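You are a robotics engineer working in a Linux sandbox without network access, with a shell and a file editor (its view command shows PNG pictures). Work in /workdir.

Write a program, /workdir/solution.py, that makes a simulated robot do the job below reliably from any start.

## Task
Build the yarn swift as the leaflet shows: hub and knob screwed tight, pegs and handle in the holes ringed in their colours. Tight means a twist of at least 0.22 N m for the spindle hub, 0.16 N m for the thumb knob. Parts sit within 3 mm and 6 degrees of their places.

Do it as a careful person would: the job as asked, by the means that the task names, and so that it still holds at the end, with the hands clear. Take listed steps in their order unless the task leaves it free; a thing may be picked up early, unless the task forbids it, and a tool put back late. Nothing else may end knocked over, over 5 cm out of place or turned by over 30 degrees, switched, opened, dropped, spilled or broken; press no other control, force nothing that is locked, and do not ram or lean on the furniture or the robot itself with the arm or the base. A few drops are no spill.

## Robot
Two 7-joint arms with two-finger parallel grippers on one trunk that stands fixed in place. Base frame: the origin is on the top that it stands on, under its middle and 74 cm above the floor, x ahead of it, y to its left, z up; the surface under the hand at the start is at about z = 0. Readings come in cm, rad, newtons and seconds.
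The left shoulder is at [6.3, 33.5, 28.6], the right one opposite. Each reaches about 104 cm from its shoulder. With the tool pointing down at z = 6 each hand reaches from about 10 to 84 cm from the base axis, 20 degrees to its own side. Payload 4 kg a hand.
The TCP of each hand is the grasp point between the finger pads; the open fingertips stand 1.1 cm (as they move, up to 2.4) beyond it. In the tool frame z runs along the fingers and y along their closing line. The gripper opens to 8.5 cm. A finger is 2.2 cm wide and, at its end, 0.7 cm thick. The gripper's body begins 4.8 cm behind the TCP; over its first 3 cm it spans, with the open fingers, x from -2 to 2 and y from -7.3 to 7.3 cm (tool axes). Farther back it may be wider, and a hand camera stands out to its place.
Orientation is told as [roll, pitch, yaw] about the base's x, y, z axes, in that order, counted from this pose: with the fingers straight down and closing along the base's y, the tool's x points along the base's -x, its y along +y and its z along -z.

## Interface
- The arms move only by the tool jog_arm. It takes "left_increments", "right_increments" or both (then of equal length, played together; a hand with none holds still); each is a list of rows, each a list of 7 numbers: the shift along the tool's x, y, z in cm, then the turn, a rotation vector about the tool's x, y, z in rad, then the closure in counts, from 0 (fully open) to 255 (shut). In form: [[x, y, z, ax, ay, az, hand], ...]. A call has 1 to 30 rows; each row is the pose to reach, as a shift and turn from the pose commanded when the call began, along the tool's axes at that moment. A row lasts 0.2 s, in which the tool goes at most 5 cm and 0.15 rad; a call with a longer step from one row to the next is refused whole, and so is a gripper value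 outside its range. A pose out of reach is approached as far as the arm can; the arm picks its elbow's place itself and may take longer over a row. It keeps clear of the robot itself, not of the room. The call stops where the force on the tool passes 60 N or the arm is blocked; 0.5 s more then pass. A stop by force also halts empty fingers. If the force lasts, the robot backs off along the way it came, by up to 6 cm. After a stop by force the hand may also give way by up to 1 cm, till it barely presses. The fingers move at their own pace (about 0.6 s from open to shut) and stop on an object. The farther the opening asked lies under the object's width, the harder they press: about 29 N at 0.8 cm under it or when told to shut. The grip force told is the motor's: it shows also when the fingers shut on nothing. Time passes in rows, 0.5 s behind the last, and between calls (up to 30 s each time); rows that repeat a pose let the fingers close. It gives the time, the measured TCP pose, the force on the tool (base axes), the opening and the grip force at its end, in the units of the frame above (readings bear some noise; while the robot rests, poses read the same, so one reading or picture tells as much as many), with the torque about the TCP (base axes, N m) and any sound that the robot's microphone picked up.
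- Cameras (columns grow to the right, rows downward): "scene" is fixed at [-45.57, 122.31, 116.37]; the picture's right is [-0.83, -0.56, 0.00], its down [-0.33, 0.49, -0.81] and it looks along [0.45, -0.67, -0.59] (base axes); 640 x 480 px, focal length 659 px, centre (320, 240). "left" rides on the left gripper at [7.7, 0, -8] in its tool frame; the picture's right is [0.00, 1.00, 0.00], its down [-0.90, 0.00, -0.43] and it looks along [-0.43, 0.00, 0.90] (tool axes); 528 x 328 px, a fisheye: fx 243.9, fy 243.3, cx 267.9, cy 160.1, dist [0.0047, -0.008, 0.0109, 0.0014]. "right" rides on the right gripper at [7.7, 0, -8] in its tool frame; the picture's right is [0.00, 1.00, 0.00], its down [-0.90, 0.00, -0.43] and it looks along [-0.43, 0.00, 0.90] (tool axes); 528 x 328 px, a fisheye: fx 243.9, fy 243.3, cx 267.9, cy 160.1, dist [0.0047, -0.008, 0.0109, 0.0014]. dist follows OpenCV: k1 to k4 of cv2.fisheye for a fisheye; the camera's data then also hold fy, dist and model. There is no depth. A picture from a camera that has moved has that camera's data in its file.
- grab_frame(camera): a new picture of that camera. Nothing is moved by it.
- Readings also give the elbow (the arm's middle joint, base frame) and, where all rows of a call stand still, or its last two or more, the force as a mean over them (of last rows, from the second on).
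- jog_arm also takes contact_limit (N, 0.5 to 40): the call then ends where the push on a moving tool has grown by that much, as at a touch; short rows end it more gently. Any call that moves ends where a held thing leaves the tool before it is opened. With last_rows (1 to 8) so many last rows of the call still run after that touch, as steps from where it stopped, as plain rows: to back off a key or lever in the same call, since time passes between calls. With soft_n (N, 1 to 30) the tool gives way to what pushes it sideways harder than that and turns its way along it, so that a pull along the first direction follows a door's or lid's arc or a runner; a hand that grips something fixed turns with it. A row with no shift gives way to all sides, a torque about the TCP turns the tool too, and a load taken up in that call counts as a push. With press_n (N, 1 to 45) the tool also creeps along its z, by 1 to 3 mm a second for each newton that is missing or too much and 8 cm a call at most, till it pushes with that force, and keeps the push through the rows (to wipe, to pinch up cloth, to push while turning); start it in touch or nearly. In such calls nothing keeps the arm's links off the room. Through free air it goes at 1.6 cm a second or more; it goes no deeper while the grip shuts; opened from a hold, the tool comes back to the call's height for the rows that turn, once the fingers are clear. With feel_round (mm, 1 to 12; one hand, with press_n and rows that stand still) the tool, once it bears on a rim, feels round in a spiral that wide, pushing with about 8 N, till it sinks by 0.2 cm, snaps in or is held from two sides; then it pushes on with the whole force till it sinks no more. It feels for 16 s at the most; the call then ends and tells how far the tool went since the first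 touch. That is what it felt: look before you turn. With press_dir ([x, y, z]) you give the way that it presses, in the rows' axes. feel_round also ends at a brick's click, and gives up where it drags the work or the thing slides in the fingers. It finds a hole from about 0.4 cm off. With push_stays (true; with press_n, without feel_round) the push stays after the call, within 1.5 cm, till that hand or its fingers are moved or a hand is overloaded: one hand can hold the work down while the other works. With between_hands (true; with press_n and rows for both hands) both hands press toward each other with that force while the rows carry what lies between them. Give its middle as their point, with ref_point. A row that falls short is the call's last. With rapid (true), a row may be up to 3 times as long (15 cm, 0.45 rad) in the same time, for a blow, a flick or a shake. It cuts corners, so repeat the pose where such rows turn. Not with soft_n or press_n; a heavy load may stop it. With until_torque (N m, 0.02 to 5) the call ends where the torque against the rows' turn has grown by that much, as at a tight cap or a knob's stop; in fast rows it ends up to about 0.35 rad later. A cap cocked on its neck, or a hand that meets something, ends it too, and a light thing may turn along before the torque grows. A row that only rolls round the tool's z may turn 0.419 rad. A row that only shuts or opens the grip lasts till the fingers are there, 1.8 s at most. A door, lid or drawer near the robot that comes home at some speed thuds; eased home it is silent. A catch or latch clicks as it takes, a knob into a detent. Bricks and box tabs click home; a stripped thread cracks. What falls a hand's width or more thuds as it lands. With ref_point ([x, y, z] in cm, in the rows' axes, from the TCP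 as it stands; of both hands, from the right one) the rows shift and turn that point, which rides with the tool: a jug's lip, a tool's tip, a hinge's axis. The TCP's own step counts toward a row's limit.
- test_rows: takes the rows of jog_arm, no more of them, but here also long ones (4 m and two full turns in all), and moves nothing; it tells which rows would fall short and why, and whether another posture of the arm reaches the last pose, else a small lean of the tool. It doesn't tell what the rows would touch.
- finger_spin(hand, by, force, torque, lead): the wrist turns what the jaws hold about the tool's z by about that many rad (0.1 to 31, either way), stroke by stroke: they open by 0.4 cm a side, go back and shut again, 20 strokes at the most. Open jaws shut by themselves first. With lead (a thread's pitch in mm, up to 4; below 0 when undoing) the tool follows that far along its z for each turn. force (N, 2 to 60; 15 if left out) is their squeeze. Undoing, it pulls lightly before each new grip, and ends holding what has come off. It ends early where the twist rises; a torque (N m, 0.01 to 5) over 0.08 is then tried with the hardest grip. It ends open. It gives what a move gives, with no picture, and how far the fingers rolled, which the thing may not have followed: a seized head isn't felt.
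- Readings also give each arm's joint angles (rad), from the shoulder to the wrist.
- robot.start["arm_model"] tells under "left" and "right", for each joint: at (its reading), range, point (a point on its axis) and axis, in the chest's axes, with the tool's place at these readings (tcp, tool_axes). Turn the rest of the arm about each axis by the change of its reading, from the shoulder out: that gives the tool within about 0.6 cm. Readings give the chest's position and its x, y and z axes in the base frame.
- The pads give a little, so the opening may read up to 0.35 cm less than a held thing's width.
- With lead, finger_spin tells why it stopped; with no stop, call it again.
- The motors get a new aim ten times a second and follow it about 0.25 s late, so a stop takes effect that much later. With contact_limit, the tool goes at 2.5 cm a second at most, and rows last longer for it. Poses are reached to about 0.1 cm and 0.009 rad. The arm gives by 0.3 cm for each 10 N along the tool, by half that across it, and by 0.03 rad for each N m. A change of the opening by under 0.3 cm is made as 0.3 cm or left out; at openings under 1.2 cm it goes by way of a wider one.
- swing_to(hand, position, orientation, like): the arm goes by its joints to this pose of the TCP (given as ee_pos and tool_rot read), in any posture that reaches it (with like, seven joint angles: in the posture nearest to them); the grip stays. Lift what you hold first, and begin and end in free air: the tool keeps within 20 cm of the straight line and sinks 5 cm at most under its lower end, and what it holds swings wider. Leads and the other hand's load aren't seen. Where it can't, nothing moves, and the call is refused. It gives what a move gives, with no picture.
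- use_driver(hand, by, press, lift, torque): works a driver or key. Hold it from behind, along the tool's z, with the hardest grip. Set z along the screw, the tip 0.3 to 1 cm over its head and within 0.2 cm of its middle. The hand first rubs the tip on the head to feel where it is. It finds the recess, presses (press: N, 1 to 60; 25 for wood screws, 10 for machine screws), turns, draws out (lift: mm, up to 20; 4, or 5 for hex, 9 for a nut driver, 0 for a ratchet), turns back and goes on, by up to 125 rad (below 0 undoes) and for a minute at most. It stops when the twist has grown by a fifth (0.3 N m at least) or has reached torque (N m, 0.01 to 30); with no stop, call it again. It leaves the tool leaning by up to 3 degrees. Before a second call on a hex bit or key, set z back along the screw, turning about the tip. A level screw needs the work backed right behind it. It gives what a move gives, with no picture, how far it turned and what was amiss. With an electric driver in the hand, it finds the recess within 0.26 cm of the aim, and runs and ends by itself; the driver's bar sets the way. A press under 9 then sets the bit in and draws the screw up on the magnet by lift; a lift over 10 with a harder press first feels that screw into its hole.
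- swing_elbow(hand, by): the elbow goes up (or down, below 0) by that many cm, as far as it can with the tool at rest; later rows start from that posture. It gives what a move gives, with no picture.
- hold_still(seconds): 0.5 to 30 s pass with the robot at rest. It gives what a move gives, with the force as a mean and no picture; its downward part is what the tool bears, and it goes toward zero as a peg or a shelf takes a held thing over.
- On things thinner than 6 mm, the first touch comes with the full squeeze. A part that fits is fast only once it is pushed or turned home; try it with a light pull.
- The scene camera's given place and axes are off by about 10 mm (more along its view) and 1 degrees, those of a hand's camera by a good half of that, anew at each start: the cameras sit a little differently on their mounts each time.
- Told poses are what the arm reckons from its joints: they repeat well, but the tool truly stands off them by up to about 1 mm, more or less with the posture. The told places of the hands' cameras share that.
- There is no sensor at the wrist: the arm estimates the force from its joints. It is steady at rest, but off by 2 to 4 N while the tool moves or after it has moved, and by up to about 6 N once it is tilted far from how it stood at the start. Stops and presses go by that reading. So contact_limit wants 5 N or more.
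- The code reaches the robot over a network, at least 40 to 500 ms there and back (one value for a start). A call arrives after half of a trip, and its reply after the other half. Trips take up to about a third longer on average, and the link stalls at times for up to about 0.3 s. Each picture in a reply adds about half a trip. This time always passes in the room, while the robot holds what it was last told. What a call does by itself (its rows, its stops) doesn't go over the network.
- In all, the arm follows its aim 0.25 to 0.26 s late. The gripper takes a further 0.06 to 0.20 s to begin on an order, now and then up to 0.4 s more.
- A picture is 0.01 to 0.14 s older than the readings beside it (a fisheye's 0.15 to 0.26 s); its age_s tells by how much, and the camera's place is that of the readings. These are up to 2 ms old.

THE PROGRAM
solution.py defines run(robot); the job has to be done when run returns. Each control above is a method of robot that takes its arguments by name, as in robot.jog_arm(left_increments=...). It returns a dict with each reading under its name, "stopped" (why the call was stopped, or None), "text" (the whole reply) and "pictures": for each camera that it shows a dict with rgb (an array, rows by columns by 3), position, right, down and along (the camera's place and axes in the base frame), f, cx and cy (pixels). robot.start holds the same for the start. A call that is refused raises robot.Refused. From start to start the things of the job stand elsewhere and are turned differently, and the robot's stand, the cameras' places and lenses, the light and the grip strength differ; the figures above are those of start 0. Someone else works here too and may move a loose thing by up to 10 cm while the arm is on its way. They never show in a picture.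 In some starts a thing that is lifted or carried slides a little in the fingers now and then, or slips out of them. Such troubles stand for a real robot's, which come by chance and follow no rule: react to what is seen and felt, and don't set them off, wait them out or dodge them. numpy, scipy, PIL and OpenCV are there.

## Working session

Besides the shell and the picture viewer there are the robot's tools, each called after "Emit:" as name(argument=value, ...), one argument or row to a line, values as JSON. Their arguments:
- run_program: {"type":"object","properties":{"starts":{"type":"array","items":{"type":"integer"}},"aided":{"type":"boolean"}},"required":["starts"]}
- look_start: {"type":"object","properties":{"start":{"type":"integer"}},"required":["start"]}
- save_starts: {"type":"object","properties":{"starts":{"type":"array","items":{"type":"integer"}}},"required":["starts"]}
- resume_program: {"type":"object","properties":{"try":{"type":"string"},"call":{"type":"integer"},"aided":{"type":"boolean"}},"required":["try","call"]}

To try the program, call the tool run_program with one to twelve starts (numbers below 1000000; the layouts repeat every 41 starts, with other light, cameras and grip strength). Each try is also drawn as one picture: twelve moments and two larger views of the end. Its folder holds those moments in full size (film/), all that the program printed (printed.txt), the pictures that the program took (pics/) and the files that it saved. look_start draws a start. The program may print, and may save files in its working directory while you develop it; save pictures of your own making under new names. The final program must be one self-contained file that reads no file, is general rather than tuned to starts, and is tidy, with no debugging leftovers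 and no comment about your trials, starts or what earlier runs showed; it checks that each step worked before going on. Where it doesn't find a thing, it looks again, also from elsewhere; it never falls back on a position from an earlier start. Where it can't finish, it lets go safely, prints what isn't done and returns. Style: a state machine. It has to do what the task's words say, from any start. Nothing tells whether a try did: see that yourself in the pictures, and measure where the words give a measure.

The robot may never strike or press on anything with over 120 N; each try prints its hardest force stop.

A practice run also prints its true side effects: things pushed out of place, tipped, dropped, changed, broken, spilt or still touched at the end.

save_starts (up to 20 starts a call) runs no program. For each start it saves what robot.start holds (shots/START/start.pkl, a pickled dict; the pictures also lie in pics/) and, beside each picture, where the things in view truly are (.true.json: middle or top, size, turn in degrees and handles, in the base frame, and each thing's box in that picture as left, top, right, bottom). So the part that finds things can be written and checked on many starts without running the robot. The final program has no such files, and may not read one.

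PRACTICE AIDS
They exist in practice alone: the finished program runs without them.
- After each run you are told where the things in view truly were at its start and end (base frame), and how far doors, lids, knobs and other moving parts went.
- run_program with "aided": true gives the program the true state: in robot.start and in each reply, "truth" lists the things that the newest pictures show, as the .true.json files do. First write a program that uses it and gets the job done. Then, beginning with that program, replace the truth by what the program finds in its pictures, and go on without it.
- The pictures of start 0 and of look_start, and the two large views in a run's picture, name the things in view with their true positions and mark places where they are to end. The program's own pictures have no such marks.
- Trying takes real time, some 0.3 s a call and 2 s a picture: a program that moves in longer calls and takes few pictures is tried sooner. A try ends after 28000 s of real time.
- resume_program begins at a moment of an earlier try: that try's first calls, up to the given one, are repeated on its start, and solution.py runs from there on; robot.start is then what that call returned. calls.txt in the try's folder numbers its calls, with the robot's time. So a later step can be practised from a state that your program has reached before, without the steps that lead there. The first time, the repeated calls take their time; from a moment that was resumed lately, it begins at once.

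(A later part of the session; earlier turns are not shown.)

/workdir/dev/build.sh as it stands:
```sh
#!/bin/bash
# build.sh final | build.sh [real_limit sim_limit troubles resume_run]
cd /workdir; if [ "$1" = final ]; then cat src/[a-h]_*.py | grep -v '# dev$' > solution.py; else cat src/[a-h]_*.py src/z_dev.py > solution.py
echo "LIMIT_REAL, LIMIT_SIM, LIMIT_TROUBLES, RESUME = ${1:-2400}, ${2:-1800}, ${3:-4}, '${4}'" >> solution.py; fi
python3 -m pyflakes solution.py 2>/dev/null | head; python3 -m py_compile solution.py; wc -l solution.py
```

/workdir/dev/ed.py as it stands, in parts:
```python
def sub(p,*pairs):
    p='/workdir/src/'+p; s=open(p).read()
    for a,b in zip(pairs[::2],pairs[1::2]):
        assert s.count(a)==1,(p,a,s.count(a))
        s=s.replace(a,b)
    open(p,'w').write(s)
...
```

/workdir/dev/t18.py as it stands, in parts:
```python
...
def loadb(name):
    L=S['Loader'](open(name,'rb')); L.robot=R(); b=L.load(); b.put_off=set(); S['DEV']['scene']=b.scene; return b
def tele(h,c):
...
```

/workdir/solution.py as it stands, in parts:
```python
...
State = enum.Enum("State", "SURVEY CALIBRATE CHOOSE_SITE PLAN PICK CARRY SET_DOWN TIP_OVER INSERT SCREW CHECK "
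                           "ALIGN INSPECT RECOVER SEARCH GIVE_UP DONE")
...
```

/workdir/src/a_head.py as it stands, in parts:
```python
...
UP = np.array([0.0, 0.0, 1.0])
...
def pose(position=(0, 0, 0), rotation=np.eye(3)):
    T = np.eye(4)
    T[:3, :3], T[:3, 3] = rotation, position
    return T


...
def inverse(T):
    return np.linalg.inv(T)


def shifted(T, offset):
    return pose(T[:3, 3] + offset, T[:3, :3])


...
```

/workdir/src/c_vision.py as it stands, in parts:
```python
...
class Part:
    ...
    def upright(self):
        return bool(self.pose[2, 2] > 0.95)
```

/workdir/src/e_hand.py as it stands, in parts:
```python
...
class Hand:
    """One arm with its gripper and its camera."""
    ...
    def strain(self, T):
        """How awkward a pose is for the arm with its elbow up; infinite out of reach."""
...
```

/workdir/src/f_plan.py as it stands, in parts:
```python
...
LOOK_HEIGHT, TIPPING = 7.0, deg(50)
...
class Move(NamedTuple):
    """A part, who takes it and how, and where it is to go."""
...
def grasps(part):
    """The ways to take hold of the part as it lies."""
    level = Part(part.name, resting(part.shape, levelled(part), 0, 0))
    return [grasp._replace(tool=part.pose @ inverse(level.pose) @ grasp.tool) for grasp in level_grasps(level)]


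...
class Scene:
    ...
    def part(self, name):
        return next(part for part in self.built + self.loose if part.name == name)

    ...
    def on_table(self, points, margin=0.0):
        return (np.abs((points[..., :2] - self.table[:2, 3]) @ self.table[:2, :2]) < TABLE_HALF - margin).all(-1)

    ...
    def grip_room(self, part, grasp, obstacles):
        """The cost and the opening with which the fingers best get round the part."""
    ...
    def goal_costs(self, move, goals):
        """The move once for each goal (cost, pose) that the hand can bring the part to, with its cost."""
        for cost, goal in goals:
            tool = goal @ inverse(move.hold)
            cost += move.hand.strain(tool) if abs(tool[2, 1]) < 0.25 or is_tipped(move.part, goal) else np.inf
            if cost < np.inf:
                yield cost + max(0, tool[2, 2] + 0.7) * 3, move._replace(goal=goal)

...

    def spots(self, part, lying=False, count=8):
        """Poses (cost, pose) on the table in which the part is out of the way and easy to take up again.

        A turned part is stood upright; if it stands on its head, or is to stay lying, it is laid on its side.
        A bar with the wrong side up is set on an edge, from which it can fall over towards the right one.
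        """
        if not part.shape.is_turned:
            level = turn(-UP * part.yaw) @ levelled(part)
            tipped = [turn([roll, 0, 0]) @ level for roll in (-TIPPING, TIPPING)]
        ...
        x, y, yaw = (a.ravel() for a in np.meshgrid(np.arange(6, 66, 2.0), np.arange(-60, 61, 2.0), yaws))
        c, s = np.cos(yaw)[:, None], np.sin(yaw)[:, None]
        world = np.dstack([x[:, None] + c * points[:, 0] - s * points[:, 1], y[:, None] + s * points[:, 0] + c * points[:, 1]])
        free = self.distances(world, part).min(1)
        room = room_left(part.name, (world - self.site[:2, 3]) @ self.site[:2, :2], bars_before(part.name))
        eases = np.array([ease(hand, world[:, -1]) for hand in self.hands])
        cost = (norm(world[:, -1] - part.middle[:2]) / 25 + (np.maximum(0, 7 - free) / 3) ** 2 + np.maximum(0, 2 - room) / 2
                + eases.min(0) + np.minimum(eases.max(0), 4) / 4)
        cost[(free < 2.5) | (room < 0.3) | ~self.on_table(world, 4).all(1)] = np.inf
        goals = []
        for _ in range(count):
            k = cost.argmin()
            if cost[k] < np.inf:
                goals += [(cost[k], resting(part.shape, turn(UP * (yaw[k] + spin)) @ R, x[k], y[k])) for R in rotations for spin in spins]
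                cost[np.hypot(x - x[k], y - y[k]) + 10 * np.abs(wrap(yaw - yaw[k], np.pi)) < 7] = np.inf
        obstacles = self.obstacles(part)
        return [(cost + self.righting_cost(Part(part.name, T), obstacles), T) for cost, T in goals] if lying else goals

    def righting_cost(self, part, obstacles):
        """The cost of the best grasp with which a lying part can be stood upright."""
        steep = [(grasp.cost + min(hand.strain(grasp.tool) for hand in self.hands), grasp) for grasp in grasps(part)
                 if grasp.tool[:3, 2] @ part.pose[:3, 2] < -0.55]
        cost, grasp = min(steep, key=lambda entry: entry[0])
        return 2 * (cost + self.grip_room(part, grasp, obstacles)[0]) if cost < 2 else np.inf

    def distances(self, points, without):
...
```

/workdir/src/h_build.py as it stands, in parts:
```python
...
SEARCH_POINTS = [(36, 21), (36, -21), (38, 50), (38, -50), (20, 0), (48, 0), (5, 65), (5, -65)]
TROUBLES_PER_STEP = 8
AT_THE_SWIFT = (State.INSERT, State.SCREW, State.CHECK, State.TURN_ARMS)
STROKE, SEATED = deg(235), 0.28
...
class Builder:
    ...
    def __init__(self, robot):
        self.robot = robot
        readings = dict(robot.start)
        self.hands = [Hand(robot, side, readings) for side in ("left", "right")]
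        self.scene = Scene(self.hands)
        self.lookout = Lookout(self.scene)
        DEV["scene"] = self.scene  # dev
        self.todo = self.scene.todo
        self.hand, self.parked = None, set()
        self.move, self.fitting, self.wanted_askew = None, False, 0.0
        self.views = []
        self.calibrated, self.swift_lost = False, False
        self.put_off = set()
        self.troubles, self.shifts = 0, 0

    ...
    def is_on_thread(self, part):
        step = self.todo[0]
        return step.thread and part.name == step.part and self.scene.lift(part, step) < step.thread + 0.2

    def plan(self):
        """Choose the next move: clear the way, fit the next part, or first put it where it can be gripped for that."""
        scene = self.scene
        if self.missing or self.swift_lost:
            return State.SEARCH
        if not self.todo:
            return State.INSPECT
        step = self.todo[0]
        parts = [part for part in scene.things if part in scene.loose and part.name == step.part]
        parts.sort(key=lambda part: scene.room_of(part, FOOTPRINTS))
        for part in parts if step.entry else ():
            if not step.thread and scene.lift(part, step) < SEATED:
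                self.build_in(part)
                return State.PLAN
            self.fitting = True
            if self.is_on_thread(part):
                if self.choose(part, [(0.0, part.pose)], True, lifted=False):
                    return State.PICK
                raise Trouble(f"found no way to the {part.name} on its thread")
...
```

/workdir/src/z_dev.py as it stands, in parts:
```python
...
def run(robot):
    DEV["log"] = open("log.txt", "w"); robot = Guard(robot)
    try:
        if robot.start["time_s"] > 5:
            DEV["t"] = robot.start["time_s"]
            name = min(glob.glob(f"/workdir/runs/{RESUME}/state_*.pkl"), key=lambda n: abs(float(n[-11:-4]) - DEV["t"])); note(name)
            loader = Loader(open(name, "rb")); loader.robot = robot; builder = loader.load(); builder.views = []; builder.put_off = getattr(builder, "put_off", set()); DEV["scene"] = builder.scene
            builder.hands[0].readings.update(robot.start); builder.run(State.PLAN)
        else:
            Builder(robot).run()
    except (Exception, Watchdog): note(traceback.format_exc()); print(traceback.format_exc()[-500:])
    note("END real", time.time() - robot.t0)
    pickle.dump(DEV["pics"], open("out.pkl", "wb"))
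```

```bash
cd /workdir/dev; cat ed.py; python3 - <<'E'
from ed import *
sub('f_plan','''        steep = [(grasp.cost + min(hand.strain(grasp.tool) for hand in self.hands), grasp) for grasp in grasps(part)
                 if grasp.tool[:3, 2] @ part.pose[:3, 2] < -0.55]
        cost, grasp = min(steep, key=lambda entry: entry[0])
        return 2 * (cost + self.grip_room(part, grasp, obstacles)[0]) if cost < 2 else np.inf
''','''        step = self.todo[0]
        seats = self.seats(step, part) if step.has_tenon and step.part == part.name else None
        steep = [(grasp.cost + max(hand.strain(shifted(grasp.tool, UP * lift)) for lift in (0, LOOK_HEIGHT)), hand, grasp)
                 for grasp in grasps(part) if grasp.tool[:3, 2] @ part.pose[:3, 2] < -0.55 for hand in self.hands]
        for cost, hand, grasp in sorted(steep, key=lambda entry: entry[0]):
            move = Move(part, hand, inverse(grasp.tool) @ part.pose, grasp.width, 0)
            cost += min((extra for extra, _ in self.goal_costs(move, seats)), default=np.inf) / 2 if seats and cost < 3 else 0
            if cost < 4:
                return 2 * (cost + self.grip_room(part, grasp, obstacles)[0])
        return np.inf
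''')
sub('f_plan','''        """The cost of the best grasp with which a lying part can be stood upright."""''','''        """The cost of a good grasp with which a lying part can be stood upright: on the table, or a tenon in its hole."""''')
sub('f_plan','def spots(self, part, lying=False, count=8):','def spots(self, part, lying=False):')
sub('f_plan','''        for _ in range(count):
            k = cost.argmin()''','''        for _ in range(16 if lying else 8):
            k = cost.argmin()''')
sub('f_plan','''        cost[(free < 2.5) | (room < 0.3) | ~self.on_table(world, 4).all(1)] = np.inf
''','''        cost[(free < 2.5) | (room < 0.3) | ~self.on_table(world, 4).all(1)] = np.inf
''')
E
timeout 500 python3 t18.py '028_start3/state_007[47]*' "skein peg" 40 0 2>&1 | cut -c1-200
```

```text
def sub(p,*pairs):
    p='/workdir/src/'+p; s=open(p).read()
    for a,b in zip(pairs[::2],pairs[1::2]):
        assert s.count(a)==1,(p,a,s.count(a))
        s=s.replace(a,b)
    open(p,'w').write(s)
def fn(p,name,new):
    """replace the def called name (up to the next def/class/comment rule at the same or lower indent)"""
    import re
    p='/workdir/src/'+p; s=open(p).read()
    m=list(re.finditer(r'^( *)def %s\('%name,s,re.M)); assert len(m)==1,(name,len(m)); m=m[0]
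    n=re.compile(r'\n+^ {0,%d}[^ \n]'%len(m.group(1)),re.M).search(s,m.end())
    e=n.start() if n else len(s)-1
    open(p,'w').write(s[:m.start()]+new.strip('\n')+s[e:])
0 [ 31.9 -16.6   0.9] axis [1.  0.2 0. ] gap 0.6 site 14 ['fit'] 1s
1 [ 47.2 -26.5   0.9] axis [-0.8  0.6  0. ] gap 4.2 site 31 ['skein:-0.0', 'fit'] 1s
2 [ 45.1 -16.7   0.9] axis [ 0.5 -0.9  0. ] gap 1.9 site 22 ['fit'] 0s
3 [ 37.3 -20.5   0.9] axis [ 0.3 -1.   0. ] gap 1.1 site 20 ['skein:0.0', 'fit'] 1s
4 [ 32.6 -41.1   0.9] axis [0.8 0.5 0. ] gap 0.2 site 39 ['skein:0.0', 'skein:0.0', 'skein:0.0', 'skein:0.0', 'skein:0.0', 'skein:0.0', 'skein:0.0', 'skein:0.0'] 5s
5 [ 34.2 -25.4   0.9] axis [0.3 1.  0. ] gap 4.1 site 24 ['windi:1.0', 'turn-32', 'skein:0.0', 'fit'] 4s
6 [ 21.1 -24.1   0.9] axis [ 0.9 -0.4  0. ] gap 2.0 site 22 ['skein:0.0', 'fit'] 2s
7 [ 31.8 -18.5   0.9] axis [-0.1 -1.   0. ] gap 2.8 site 16 ['turn-44', 'skein:0.0', 'fit'] 3s
8 [ 22.3 -13.    0.9] axis [ 0.3 -0.9  0. ] gap 3.4 site 12 ['turn21', 'fit'] 2s
9 [ 35.7 -21.8   0.9] axis [ 0.6 -0.8  0. ] gap 0.8 site 21 ['skein:-0.0', 'fit'] 1s
10 [ 46.8 -21.1   0.9] axis [-0.9 -0.4  0. ] gap 5.2 site 26 ['fit'] 0s
11 [ 19.7 -18.1   0.9] axis [0.6 0.8 0. ] gap 1.0 site 18 ['skein:0.0', 'skein:0.0', 'skein:0.0', 'skein:0.0', 'skein:0.0', 'skein:0.0', 'skein:0.0', 'skein:0.0'] 9s
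12 [ 29.  -19.7   0.9] axis [ 0.9 -0.3  0. ] gap 3.7 site 17 ['skein:-0.0', 'fit'] 2s
13 [ 23.  -17.3   0.9] axis [ 0.2 -1.   0. ] gap 4.1 site 15 ['turn23', 'skein:0.0', 'fit'] 3s
14 [ 51.1 -28.7   0.9] axis [-1.  -0.1  0. ] gap 0.6 site 35 ['FAIL found no way to take the skein peg'] 1s
15 [ 43.  -26.6   0.9] axis [0.4 0.9 0. ] gap 3.3 site 28 ['fit'] 0s
16 [ 34.  -26.7   0.9] axis [0.6 0.8 0. ] gap 3.8 site 25 ['fit'] 0s
17 [ 29.2 -20.8   0.9] axis [ 1.  -0.1  0. ] gap 4.7 site 18 ['fit'] 1s
18 [ 32.9 -29.    0.9] axis [0.3 0.9 0. ] gap 1.6 site 27 ['turn-37', 'fit'] 1s
19 [ 52.5 -27.7   0.9] axis [-0.8  0.6  0. ] gap 5.8 site 35 ['fit'] 0s
20 [ 34.1 -21.8   0.9] axis [ 0.9 -0.5  0. ] gap 3.6 site 20 ['skein:-0.0', 'fit'] 1s
21 [ 25.4 -16.7   0.9] axis [-0.5 -0.9  0. ] gap 2.2 site 14 ['skein:0.0', 'fit'] 2s
22 [ 36.1 -11.1   0.9] axis [ 0.3 -1.   0. ] gap 3.8 site 12 ['windi:1.0', 'turn-19', 'fit'] 4s
23 [ 24.2 -27.5   0.9] axis [ 1.  -0.2  0. ] gap 0.4 site 25 ['turn37', 'FAIL found no way to take the skein peg'] 2s
24 [ 54.3 -29.4   0.9] axis [-1.   0.1  0. ] gap 1.3 site 38 ['fit'] 0s
25 [ 36.8 -14.8   0.9] axis [-0.2 -1.   0. ] gap 4.6 site 15 ['windi:1.0', 'turn-29', 'skein:0.0', 'fit'] 4s
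26 [ 33.1 -17.6   0.9] axis [ 0.6 -0.8  0. ] gap 2.9 site 16 ['fit'] 0s
27 [ 39.7 -26.6   0.9] axis [-1.   0.1  0. ] gap 3.8 site 27 ['skein:0.0', 'fit'] 1s
28 [ 43.8 -38.2   0.9] axis [-1.   0.1  0. ] gap 0.8 site 39 ['FAIL found no way to take the skein peg'] 1s
29 [ 39.7 -23.8   0.9] axis [-0.9 -0.4  0. ] gap 2.2 site 24 ['skein:-0.0', 'fit'] 1s
30 [ 41.1 -43.    0.9] axis [-0.8  0.6  0. ] gap 1.3 site 42 ['fit'] 0s
31 [ 35.3 -21.7   0.9] axis [0.9 0.5 0. ] gap 0.2 site 20 ['fit'] 1s
32 [ 43.3 -29.1   0.9] axis [-0.7  0.8  0. ] gap 1.4 site 31 ['skein:-0.0', 'fit'] 1s
33 [ 42.9 -22.1   0.9] axis [-1.  -0.1  0. ] gap 4.8 site 25 ['skein:-0.0', 'fit'] 1s
34 [ 29.5 -22.1   0.9] axis [0.9 0.4 0. ] gap 4.5 site 19 ['fit'] 0s
35 [ 27.6 -28.    0.9] axis [ 1. -0.  0.] gap 1.7 site 25 ['fit'] 0s
36 [ 48.  -28.5   0.9] axis [-0.5  0.8  0. ] gap 2.9 site 33 ['fit'] 0s
37 [ 35.5 -21.9   0.9] axis [-1.   0.3  0. ] gap 2.6 site 21 ['turn-44', 'skein:0.0', 'skein:0.0', 'skein:0.0', 'skein:0.0', 'skein:0.0', 'skein:0.0', 'skein:0.0'] 7s
38 [ 43.2 -42.3   0.9] axis [0.5 0.9 0. ] gap 1.0 site 42 ['fit'] 0s
39 [ 23.  -10.    0.9] axis [ 0.1 -1.   0. ] gap 3.4 site 9 ['turn14', 'skein:0.0', 'fit'] 4s
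34 40Traceback (most recent call last):
  File "<stdin>", line 2, in <module>
  File "/workdir/dev/ed.py", line 2, in sub
    p='/workdir/src/'+p; s=open(p).read()
                           ~~~~^^^
FileNotFoundError: [Errno 2] No such file or directory: '/workdir/src/f_plan'
```

```bash
cd /workdir/dev; sed -i "s#p='/workdir/src/'+p; s=open#p='/workdir/src/'+p+('' if p.endswith('.py') else '.py'); s=open#" ed.py; python3 - <<'E'
from ed import *
sub('f_plan','''        steep = [(grasp.cost + min(hand.strain(grasp.tool) for hand in self.hands), grasp) for grasp in grasps(part)
                 if grasp.tool[:3, 2] @ part.pose[:3, 2] < -0.55]
        cost, grasp = min(steep, key=lambda entry: entry[0])
        return 2 * (cost + self.grip_room(part, grasp, obstacles)[0]) if cost < 2 else np.inf
''','''        step = self.todo[0]
        seats = self.seats(step, part) if step.has_tenon and step.part == part.name else None
        steep = [(grasp.cost + max(hand.strain(shifted(grasp.tool, UP * lift)) for lift in (0, LOOK_HEIGHT)), hand, grasp)
                 for grasp in grasps(part) if grasp.tool[:3, 2] @ part.pose[:3, 2] < -0.55 for hand in self.hands]
        for cost, hand, grasp in sorted(steep, key=lambda entry: entry[0]):
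            move = Move(part, hand, inverse(grasp.tool) @ part.pose, grasp.width, 0)
            cost += min((extra for extra, _ in self.goal_costs(move, seats)), default=np.inf) / 2 if seats and cost < 3 else 0
            if cost < 4:
                return 2 * (cost + self.grip_room(part, grasp, obstacles)[0])
        return np.inf
''')
sub('f_plan','''        """The cost of the best grasp with which a lying part can be stood upright."""''','''        """The cost of a good grasp with which a lying part can be stood upright: on the table, or a tenon in its hole."""''')
sub('f_plan','def spots(self, part, lying=False, count=8):','def spots(self, part, lying=False):')
sub('f_plan','''        for _ in range(count):
            k = cost.argmin()''','''        for _ in range(16 if lying else 8):
            k = cost.argmin()''')
sub('h_build','''TROUBLES_PER_STEP = 8
''','''TROUBLES_PER_STEP, PATIENCE = 8, 2700.0  # so many mishaps at one step, and so many seconds in all
''')
sub('h_build','''        if not self.todo:
            return State.INSPECT
        step = self.todo[0]
''','''        if not self.todo:
            return State.INSPECT
        if self.readings["time_s"] > PATIENCE:
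            return State.GIVE_UP
        step = self.todo[0]
''')
sub('h_build','''        self.robot = robot
        readings = dict(robot.start)
        self.hands = [Hand(robot, side, readings) for side in ("left", "right")]''','''        self.robot, self.readings = robot, dict(robot.start)
        self.hands = [Hand(robot, side, self.readings) for side in ("left", "right")]''')
sub('z_dev','''builder.views = []; ''','''builder.views = []; builder.readings = builder.hands[0].readings; ''')
E
sed -i "s/b.put_off=set(); S/b.put_off=set(); b.readings=b.hands[0].readings; S/" t18.py
timeout 500 python3 t18.py '028_start3/state_007[47]*' "skein peg" 40 0 4 11 37 1 3 5 2>&1 | grep gap | cut -c1-200; cd ..; dev/build.sh 2700 1600 6
```

```text
1 [ 47.2 -26.5   0.9] axis [-0.8  0.6  0. ] gap 4.2 site 31 ['skein:-0.0', 'fit'] 2s
3 [ 37.3 -20.5   0.9] axis [ 0.3 -1.   0. ] gap 1.1 site 20 ['skein:0.0', 'fit'] 3s
4 [ 32.6 -41.1   0.9] axis [0.8 0.5 0. ] gap 0.2 site 39 ['skein:0.0', 'fit'] 2s
5 [ 34.2 -25.4   0.9] axis [0.3 1.  0. ] gap 4.1 site 24 ['windi:1.0', 'turn-32', 'skein:0.0', 'fit'] 8s
11 [ 19.7 -18.1   0.9] axis [0.6 0.8 0. ] gap 1.0 site 18 ['skein:0.0', 'fit'] 3s
37 [ 35.5 -21.9   0.9] axis [-1.   0.3  0. ] gap 2.6 site 21 ['turn-44', 'skein:0.0', 'fit'] 5s
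2344 solution.py
```

Emit:
run_program(
  starts=[1,2,5,7,9,14,19,23],
  aided=true,
)

```text
start 1: the program ran to its end; ended at 1035 s after 621 calls; force stops 0; side effects: none; picture: runs/029_start1/film.png
truly, at the start (base frame, cm): studded foot bar middle [24.1, -10.1, 2.1], turned -175.0 degrees; cross foot bar middle [20.2, 15.9, 1.4], turned -1.0 degrees; bearing ring middle [43.5, 39.1, 0.4], turned 80.0 degrees; bearing ring middle [34.4, 36.1, 0.4], turned 179.0 degrees; lower arm middle [33.4, 22.9, 1.1], turned -1.0 degrees; upper arm middle [40.5, -32.0, 1.1], turned 6.0 degrees; skein peg middle [21.4, -40.7, 5.8], turned 5.0 degrees; skein peg middle [25.9, -40.3, 5.8], turned 5.0 degrees; skein peg middle [30.4, -39.9, 5.8], turned 5.0 degrees; skein peg middle [34.9, -39.5, 5.8], turned 5.0 degrees; winding handle middle [32.6, -18.0, 2.7], turned -2.0 degrees; spindle hub middle [43.7, 15.9, 1.8], turned -37.0 degrees; thumb knob middle [31.7, -2.2, 1.2], turned -165.0 degrees; yarn swift leaflet middle [60.4, -3.0, 13.3], turned -90.0 degrees; peg block middle [25.9, -40.3, 1.2], turned -85.0 degrees
truly, at the end (base frame, cm): studded foot bar middle [28.1, -2.3, 2.1], turned 148.0 degrees; cross foot bar middle [28.2, -2.3, 1.4], turned 59.0 degrees; bearing ring middle [28.2, -2.4, 9.1], turned 19.0 degrees; lower arm middle [28.2, -2.3, 7.6], turned -32.0 degrees; upper arm middle [28.2, -2.4, 7.6], turned 58.0 degrees; skein peg middle [17.6, 4.4, 12.1], turned 112.0 degrees; skein peg middle [38.8, -9.0, 12.1], turned 67.0 degrees; skein peg middle [34.9, 8.2, 12.1], turned 77.0 degrees; skein peg middle [21.5, -12.9, 12.1], turned 64.0 degrees; winding handle middle [38.2, 13.3, 10.0], turned 32.0 degrees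; spindle hub middle [28.1, -2.3, 6.7], turned 151.0 degrees; thumb knob middle [28.1, -2.3, 10.7], turned -104.0 degrees; peg block middle [25.9, -40.1, 1.2], turned -85.0 degrees; felt needle pad middle [23.5, 81.0, 0.8], turned 0.0 degrees; yarn cone middle [20.5, 89.5, 3.2], turned 0.0 degrees; yarn cone middle [29.0, 89.5, 3.2], turned 0.0 degrees
CARRY: the studded foot bar slipped out of the fingers
INSERT: the bearing ring slipped out of the fingers
CARRY: the lower arm slipped out of the fingers
The yarn swift is built.

start 2: the program ran to its end; ended at 137 s after 101 calls; force stops 0; side effects: none; picture: runs/029_start2/film.png
truly, at the start (base frame, cm): studded foot bar middle [39.9, -16.4, 2.1], turned -101.0 degrees; cross foot bar middle [21.7, -2.0, 1.4], turned 47.0 degrees; bearing ring middle [32.6, 26.6, 0.4], turned 146.0 degrees; bearing ring middle [8.7, 16.1, 0.4], turned -96.0 degrees; lower arm middle [13.0, -2.3, 1.1], turned -137.0 degrees; upper arm middle [49.9, -34.1, 1.1], turned 52.0 degrees; skein peg middle [67.2, -37.1, 5.8], turned 60.0 degrees; skein peg middle [69.4, -33.2, 5.8], turned 60.0 degrees; skein peg middle [71.7, -29.3, 5.8], turned 60.0 degrees; skein peg middle [73.9, -25.4, 5.8], turned 60.0 degrees; winding handle middle [61.9, -48.3, 2.7], turned -130.0 degrees; spindle hub middle [19.1, -16.8, 1.8], turned -96.0 degrees; thumb knob middle [30.2, -36.7, 1.2], turned 26.0 degrees; yarn swift leaflet middle [58.2, 5.5, 13.3], turned -45.0 degrees; peg block middle [69.4, -33.2, 1.2], turned -30.0 degrees
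truly, at the end (base frame, cm): studded foot bar middle [39.9, -16.4, 2.1], turned -101.0 degrees; cross foot bar middle [21.7, -2.0, 1.4], turned 47.0 degrees; bearing ring middle [32.6, 26.6, 0.4], turned 146.0 degrees; bearing ring middle [8.7, 16.1, 0.4], turned -96.0 degrees; lower arm middle [13.0, -2.3, 1.1], turned -137.0 degrees; upper arm middle [49.9, -34.1, 1.1], turned 52.0 degrees; skein peg middle [67.2, -37.1, 5.8], turned 60.0 degrees; skein peg middle [69.4, -33.2, 5.8], turned 60.0 degrees; skein peg middle [71.7, -29.3, 5.8], turned 60.0 degrees; skein peg middle [73.9, -25.4, 5.8], turned 60.0 degrees; winding handle middle [61.9, -48.3, 2.7], turned -130.0 degrees; spindle hub middle [19.1, -16.8, 1.8], turned -96.0 degrees; thumb knob middle [30.2, -36.7, 1.2], turned 26.0 degrees; yarn swift leaflet middle [58.2, 5.5, 13.3], turned -45.0 degrees
CALIBRATE: found no way to park the left hand
CALIBRATE: found no way to park the left hand
CALIBRATE: found no way to park the left hand
CALIBRATE: found no way to park the left hand
CALIBRATE: found no way to park the left hand
CALIBRATE: found no way to park the left hand
CALIBRATE: found no way to park the left hand
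WS:
       ~~~~~~~~^^^^^^^^^^^^^^^^^^^^^^^^^^^^^^^^^^^^^^^^^^^^^^
  File "solution.py", line 936, in jog
    return jog({self: rows}, **options)
  File "solution.py", line 979, in jog
    reply = first.robot.jog_arm(**{f"{hand.side}_increments": rows[hand] for hand in rows}, **options)
  File "solution.py", line 2308, in call
    raise Watchdog(f"calls {s.n} real {time.time() - s.t0:.0f} sim {DEV['t']} troubles {DEV.get('troubles')}")
<run_path>.Watchdog: calls 102 real 254 sim 136.9 troubles 7

start 5: the program ran to its end; ended at 1567 s after 862 calls; force stops 0; side effects: none; picture: runs/029_start5/film.png
truly, at the start (base frame, cm): studded foot bar middle [37.8, 4.6, 2.1], turned -159.0 degrees; cross foot bar middle [31.1, 29.0, 1.4], turned 170.0 degrees; bearing ring middle [17.0, 51.5, 0.4], turned 99.0 degrees; bearing ring middle [32.6, 49.1, 0.4], turned -99.0 degrees; lower arm middle [30.5, 42.2, 1.1], turned 5.0 degrees; upper arm middle [32.4, -8.7, 1.1], turned -174.0 degrees; skein peg middle [36.3, -21.6, 5.8], turned -3.0 degrees; skein peg middle [40.8, -21.8, 5.8], turned -3.0 degrees; skein peg middle [45.3, -22.0, 5.8], turned -3.0 degrees; skein peg middle [49.8, -22.2, 5.8], turned -3.0 degrees; winding handle middle [32.0, -31.9, 2.7], turned -93.0 degrees; spindle hub middle [16.1, 15.4, 1.8], turned -161.0 degrees; thumb knob middle [41.4, 18.8, 1.2], turned -49.0 degrees; peg block middle [40.8, -21.8, 1.2], turned -93.0 degrees; yarn swift leaflet middle [65.2, 8.9, 13.3], turned -90.0 degrees
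truly, at the end (base frame, cm): studded foot bar middle [27.4, 9.6, 2.1], turned -174.0 degrees; cross foot bar middle [27.4, 9.5, 1.4], turned -84.0 degrees; bearing ring middle [27.5, 9.5, 9.1], turned -6.0 degrees; lower arm middle [27.5, 9.5, 7.6], turned 6.0 degrees; upper arm middle [27.5, 9.5, 7.6], turned -84.0 degrees; skein peg middle [15.0, 8.2, 12.1], turned -13.0 degrees; skein peg middle [39.9, 10.9, 12.1], turned 32.0 degrees; skein peg middle [26.2, 22.0, 12.1], turned 84.0 degrees; skein peg middle [28.8, -2.9, 12.1], turned 43.0 degrees; winding handle middle [33.6, 50.3, 1.1], turned 151.0 degrees; spindle hub middle [27.4, 9.6, 6.7], turned 83.0 degrees; thumb knob middle [27.4, 9.6, 10.7], turned -85.0 degrees
INSERT: the winding handle doesn't go into its place
CHECK: the winding handle sits 1.2 cm too high
INSPECT: something has come out of its hole
CHECK: the winding handle isn't in its place
PLAN: found no way to take the winding handle
PLAN: found no way to take the winding handle
PLAN: found no way to take the winding handle
:
       ~~~~~~~~^^^^^^^^^^^^^^^^^^^^^^^^^^^^^^^^^^^^^^^^^^^^^^
  File "solution.py", line 936, in jog
    return jog({self: rows}, **options)
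  File "solution.py", line 979, in jog
    reply = first.robot.jog_arm(**{f"{hand.side}_increments": rows[hand] for hand in rows}, **options)
  File "solution.py", line 2308, in call
    raise Watchdog(f"calls {s.n} real {time.time() - s.t0:.0f} sim {DEV['t']} troubles {DEV.get('troubles')}")
<run_path>.Watchdog: calls 863 real 2443 sim 1566.2 troubles 7

start 7: the program ran to its end; ended at 1257 s after 618 calls; force stops 0; side effects: none; picture: runs/029_start7/film.png
truly, at the start (base frame, cm): studded foot bar middle [31.1, -24.5, 2.1], turned -172.0 degrees; cross foot bar middle [39.1, 7.3, 1.4], turned -152.0 degrees; bearing ring middle [22.0, 2.0, 0.4], turned -56.0 degrees; bearing ring middle [24.6, 18.6, 0.4], turned -95.0 degrees; lower arm middle [21.0, 25.1, 1.1], turned -178.0 degrees; upper arm middle [51.1, -34.3, 1.1], turned 90.0 degrees; skein peg middle [31.8, -32.3, 5.8], turned -1.0 degrees; skein peg middle [36.3, -32.4, 5.8], turned -1.0 degrees; skein peg middle [40.8, -32.5, 5.8], turned -1.0 degrees; skein peg middle [45.3, -32.6, 5.8], turned -1.0 degrees; winding handle middle [16.9, -10.1, 2.7], turned -13.0 degrees; spindle hub middle [45.7, 38.9, 1.8], turned -26.0 degrees; thumb knob middle [31.0, -10.5, 1.2], turned -105.0 degrees; yarn swift leaflet middle [65.0, -4.4, 13.3], turned -88.0 degrees; peg block middle [36.3, -32.4, 1.2], turned -91.0 degrees
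truly, at the end (base frame, cm): studded foot bar middle [35.5, -11.4, 2.1], turned 50.0 degrees; cross foot bar middle [35.5, -11.4, 1.4], turned 141.0 degrees; bearing ring middle [35.5, -11.4, 9.1], turned -140.0 degrees; lower arm middle [35.6, -11.4, 7.6], turned -129.0 degrees; upper arm middle [35.5, -11.4, 7.6], turned 141.0 degrees; skein peg middle [43.5, -1.7, 12.1], turned 35.0 degrees; skein peg middle [45.2, -19.2, 12.1], turned 19.0 degrees; skein peg middle [25.8, -3.6, 12.1], turned 62.0 degrees; skein peg middle [27.6, -21.1, 12.1], turned 35.0 degrees; winding handle middle [21.1, 0.3, 10.0], turned -28.0 degrees; thumb knob middle [35.5, -11.4, 10.7], turned -47.0 degrees; felt needle pad middle [28.5, 81.0, 0.8], turned 0.0 degrees; yarn cone middle [25.5, 89.5, 3.2], turned 0.0 degrees
PICK: the fingers found 0.0 cm where the bearing ring is 3.1 cm wide
PICK: the bearing ring isn't where it was
INSERT: the winding handle doesn't go into its place
The yarn swift is built.

start 9: the program ran to its end; ended at 943 s after 535 calls; force stops 0; side effects: none; picture: runs/029_start9/film.png
truly, at the start (base frame, cm): studded foot bar middle [22.1, -11.6, 2.1], turned 16.0 degrees; cross foot bar middle [48.5, -3.7, 1.4], turned 92.0 degrees; bearing ring middle [30.5, 1.3, 0.4], turned 109.0 degrees; bearing ring middle [36.7, 28.4, 0.4], turned -80.0 degrees; lower arm middle [25.7, 18.9, 1.1], turned -7.0 degrees; upper arm middle [36.0, -37.1, 1.1], turned 2.0 degrees; skein peg middle [30.9, -44.2, 5.8], turned -5.0 degrees; skein peg middle [35.4, -44.6, 5.8], turned -5.0 degrees; skein peg middle [39.9, -44.9, 5.8], turned -5.0 degrees; skein peg middle [44.4, -45.3, 5.8], turned -5.0 degrees; winding handle middle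 [47.0, -30.0, 2.7], turned 22.0 degrees; spindle hub middle [22.9, 29.6, 1.8], turned -151.0 degrees; thumb knob middle [41.2, -20.7, 1.2], turned 122.0 degrees; yarn swift leaflet middle [63.6, 2.8, 13.3], turned -88.0 degrees; peg block middle [35.4, -44.6, 1.2], turned -95.0 degrees
truly, at the end (base frame, cm): studded foot bar middle [25.9, -8.0, 2.1], turned 12.0 degrees; cross foot bar middle [25.9, -8.0, 1.4], turned 102.0 degrees; bearing ring middle [25.9, -8.0, 9.1], turned -141.0 degrees; lower arm middle [25.9, -8.0, 7.6], turned 11.0 degrees; upper arm middle [25.9, -8.0, 7.6], turned 101.0 degrees; skein peg middle [13.7, -10.5, 12.1], turned 90.0 degrees; skein peg middle [38.2, -5.6, 12.1], turned 58.0 degrees; skein peg middle [23.4, 4.2, 12.1], turned 87.0 degrees; skein peg middle [28.4, -20.3, 12.1], turned 40.0 degrees; winding handle middle [22.3, 10.2, 10.0], turned 96.0 degrees; spindle hub middle [25.9, -8.0, 6.7], turned -48.0 degrees; thumb knob middle [25.9, -8.0, 10.7], turned 119.0 degrees; felt needle pad middle [28.5, 76.0, 0.8], turned 0.0 degrees; peg block middle [35.3, -44.4, 1.2], turned -95.0 degrees; yarn cone middle [34.0, 84.5, 3.2], turned 0.0 degrees
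PLAN: found no way to take the upper arm
The yarn swift is built.

start 14: the program ran to its end; ended at 1362 s after 817 calls; force stops 0; side effects: swift handle is still touched; picture: runs/029_start14/film.png
truly, at the start (base frame, cm): studded foot bar middle [37.8, -14.4, 2.1], turned -168.0 degrees; cross foot bar middle [26.8, 11.6, 1.4], turned 166.0 degrees; bearing ring middle [21.3, -1.0, 0.4], turned 92.0 degrees; bearing ring middle [48.7, 32.3, 0.4], turned -50.0 degrees; lower arm middle [34.0, 23.4, 1.1], turned 1.0 degrees; upper arm middle [40.5, -30.8, 1.1], turned 0.0 degrees; skein peg middle [26.0, -43.2, 5.8], turned 17.0 degrees; skein peg middle [30.3, -41.9, 5.8], turned 17.0 degrees; skein peg middle [34.7, -40.6, 5.8], turned 17.0 degrees; skein peg middle [39.0, -39.3, 5.8], turned 17.0 degrees; winding handle middle [37.5, -23.6, 2.7], turned -65.0 degrees; spindle hub middle [44.9, 0.2, 1.8], turned -99.0 degrees; thumb knob middle [22.6, -24.8, 1.2], turned 59.0 degrees; peg block middle [30.3, -41.9, 1.2], turned -73.0 degrees; yarn swift leaflet middle [65.9, -3.7, 13.3], turned -89.0 degrees
truly, at the end (base frame, cm): studded foot bar middle [34.9, 0.3, 2.1], turned 166.0 degrees; cross foot bar middle [34.8, 0.3, 1.4], turned -104.0 degrees; bearing ring middle [34.9, 0.3, 6.1], turned 106.0 degrees; bearing ring middle [34.9, 0.3, 9.1], turned -95.0 degrees; lower arm middle [34.9, 0.3, 7.6], turned -19.0 degrees; upper arm middle [34.9, 0.3, 7.6], turned 71.0 degrees; skein peg middle [30.9, -11.5, 12.1], turned 61.0 degrees; skein peg middle [39.0, 12.2, 12.1], turned 78.0 degrees; skein peg middle [46.8, -3.7, 12.1], turned 61.0 degrees; skein peg middle [23.1, 4.4, 12.1], turned 92.0 degrees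; winding handle middle [29.4, -16.9, 15.6], turned 108.0 degrees; spindle hub middle [34.9, 0.3, 6.7], turned 114.0 degrees; thumb knob middle [34.9, 0.3, 10.7], turned 92.0 degrees; peg block middle [30.4, -41.9, 1.2], turned -74.0 degrees; yarn swift leaflet middle [65.9, -3.7, 13.3], turned -89.0 degrees
CARRY: the lower arm slipped out of the fingers
INSERT: the winding handle doesn't go into its place
CHECK: the winding handle isn't in its place
PLAN: found no way to take the winding handle
INSERT: the winding handle doesn't go into its place
INSERT: the winding handle doesn't go into its place
INSERT: the winding handle doesn't go into its place
:
       ~~~~~~~~^^^^^^^^^^^^^^^^^^^^^^^^^^^^^^^^^^^^^^^^^^^^^^
  File "solution.py", line 936, in jog
    return jog({self: rows}, **options)
  File "solution.py", line 979, in jog
    reply = first.robot.jog_arm(**{f"{hand.side}_increments": rows[hand] for hand in rows}, **options)
  File "solution.py", line 2308, in call
    raise Watchdog(f"calls {s.n} real {time.time() - s.t0:.0f} sim {DEV['t']} troubles {DEV.get('troubles')}")
<run_path>.Watchdog: calls 818 real 2412 sim 1362.1 troubles 7

start 19: the program ran to its end; ended at 1178 s after 639 calls; force stops 0; side effects: none; picture: runs/029_start19/film.png
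truly, at the start (base frame, cm): studded foot bar middle [22.6, 12.9, 2.1], turned -89.0 degrees; cross foot bar middle [12.3, 2.1, 1.4], turned -81.0 degrees; bearing ring middle [15.4, 49.4, 0.4], turned -85.0 degrees; bearing ring middle [42.4, 34.0, 0.4], turned -72.0 degrees; lower arm middle [48.2, 44.1, 1.1], turned 169.0 degrees; upper arm middle [45.5, -4.8, 1.1], turned -91.0 degrees; skein peg middle [18.8, -20.5, 5.8], turned -15.0 degrees; skein peg middle [23.1, -21.7, 5.8], turned -15.0 degrees; skein peg middle [27.5, -22.9, 5.8], turned -15.0 degrees; skein peg middle [31.8, -24.1, 5.8], turned -15.0 degrees; winding handle middle [22.1, -34.8, 2.7], turned 55.0 degrees; spindle hub middle [38.0, 20.6, 1.8], turned 87.0 degrees; thumb knob middle [37.9, -30.8, 1.2], turned -41.0 degrees; yarn swift leaflet middle [60.2, 6.4, 13.3], turned -90.0 degrees; peg block middle [23.1, -21.7, 1.2], turned -105.0 degrees
truly, at the end (base frame, cm): studded foot bar middle [28.9, 0.9, 2.1], turned -54.0 degrees; cross foot bar middle [28.9, 0.9, 1.4], turned -143.0 degrees; lower arm middle [28.9, 0.9, 7.6], turned 128.0 degrees; upper arm middle [28.9, 1.0, 7.6], turned -142.0 degrees; skein peg middle [21.2, 10.8, 12.1], turned 4.0 degrees; skein peg middle [19.0, -6.7, 12.1], turned -11.0 degrees; skein peg middle [38.8, 8.6, 12.1], turned 18.0 degrees; skein peg middle [36.6, -9.0, 12.1], turned 2.0 degrees; winding handle middle [14.2, -10.4, 10.0], turned -3.0 degrees; thumb knob middle [28.9, 0.9, 10.7], turned 79.0 degrees
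CARRY: the studded foot bar slipped out of the fingers
The yarn swift is built.

start 23: the program ran to its end; ended at 1033 s after 556 calls; force stops 0; side effects: none; picture: runs/029_start23/film.png
truly, at the start (base frame, cm): studded foot bar middle [38.3, 6.2, 2.1], turned 2.0 degrees; cross foot bar middle [38.6, 25.2, 1.4], turned -1.0 degrees; bearing ring middle [15.8, 22.6, 0.4], turned -118.0 degrees; bearing ring middle [33.8, 48.5, 0.4], turned 68.0 degrees; lower arm middle [41.6, 40.2, 1.1], turned 9.0 degrees; upper arm middle [21.9, -17.0, 1.1], turned 178.0 degrees; skein peg middle [28.7, -25.3, 5.8], turned -19.0 degrees; skein peg middle [32.9, -26.8, 5.8], turned -19.0 degrees; skein peg middle [37.2, -28.2, 5.8], turned -19.0 degrees; skein peg middle [41.4, -29.7, 5.8], turned -19.0 degrees; winding handle middle [27.8, -2.5, 2.7], turned -28.0 degrees; spindle hub middle [11.8, 43.7, 1.8], turned 21.0 degrees; thumb knob middle [45.3, -8.3, 1.2], turned 43.0 degrees; peg block middle [32.9, -26.8, 1.2], turned -109.0 degrees; yarn swift leaflet middle [64.5, 11.8, 13.3], turned -92.0 degrees
truly, at the end (base frame, cm): studded foot bar middle [23.1, 10.8, 2.1], turned -25.0 degrees; cross foot bar middle [23.1, 10.8, 1.4], turned 65.0 degrees; bearing ring middle [23.2, 10.8, 9.1], turned -9.0 degrees; lower arm middle [23.2, 10.8, 7.6], turned -22.0 degrees; upper arm middle [23.2, 10.8, 7.6], turned -113.0 degrees; skein peg middle [34.7, 6.0, 12.1], turned 14.0 degrees; skein peg middle [11.6, 15.5, 12.1], turned 56.0 degrees; skein peg middle [18.3, -0.7, 12.1], turned 33.0 degrees; skein peg middle [28.0, 22.3, 12.1], turned 41.0 degrees; winding handle middle [16.0, -6.4, 10.0], turned -2.0 degrees; spindle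 hub middle [23.1, 10.8, 6.7], turned -108.0 degrees; thumb knob middle [23.1, 10.8, 10.7], turned 41.0 degrees
The yarn swift is built.
```

```bash
cd /workdir; awk 'NR%5==0' /tmp/mon.txt; for s in 1 2 5 7 9 14 19 23; do tail -1 runs/029_start$s/log.txt; done; cat dev/lg.sh; grep -h "winding handle" -A0 runs/029_start*/log.txt | head -5
```

```text
00:48:02 1342 2641 1.15
00:51:22 1339 2645 0.18
00:54:42 1322 2662 0.08
00:58:02 1316 2668 0.01
01:01:22 1317 2667 0.17
01:04:42 1322 2662 0.30
01:08:02 1331 2652 0.15
01:11:22 1336 2647 0.02
01:14:42 1232 2752 0.12
01:18:02 953 3030 0.11
01:21:22 829 3155 0.29
01:24:43 745 3238 0.05
01:28:03 367 3617 0.02
1035.0 END real 1809.67
 136.9 END real 253.74
1566.2 END real 2442.79
1256.4 END real 2169.8
 943.5 END real 1692.46
1362.1 END real 2411.91
1177.5 END real 2041.64
1033.3 END real 1819.87
#!/bin/bash
# lg.sh run [from to]
cat /workdir/runs/$1/log.txt | sed -e 's/ tilt 0.0\/0//g' -e 's/  */ /g' | awk -v a=${2:-0} -v b=${3:-99999} '$1>=a && $1<=b' | cut -c1-200
  12.4 find winding handle [ 32.59 -18.11   2.65] [winding [-0.01 -0.11 -0.05]  tilt 0.0/0]
--
  64.5 find winding handle [ 32.51 -17.98   2.65] [winding [-0.09  0.02 -0.05]  tilt 0.0/0]
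--
 914.5 gone? winding handle 0.0 0.31 [winding [-0.06 -0.01 -0.05]  tilt 0.0/0]
```

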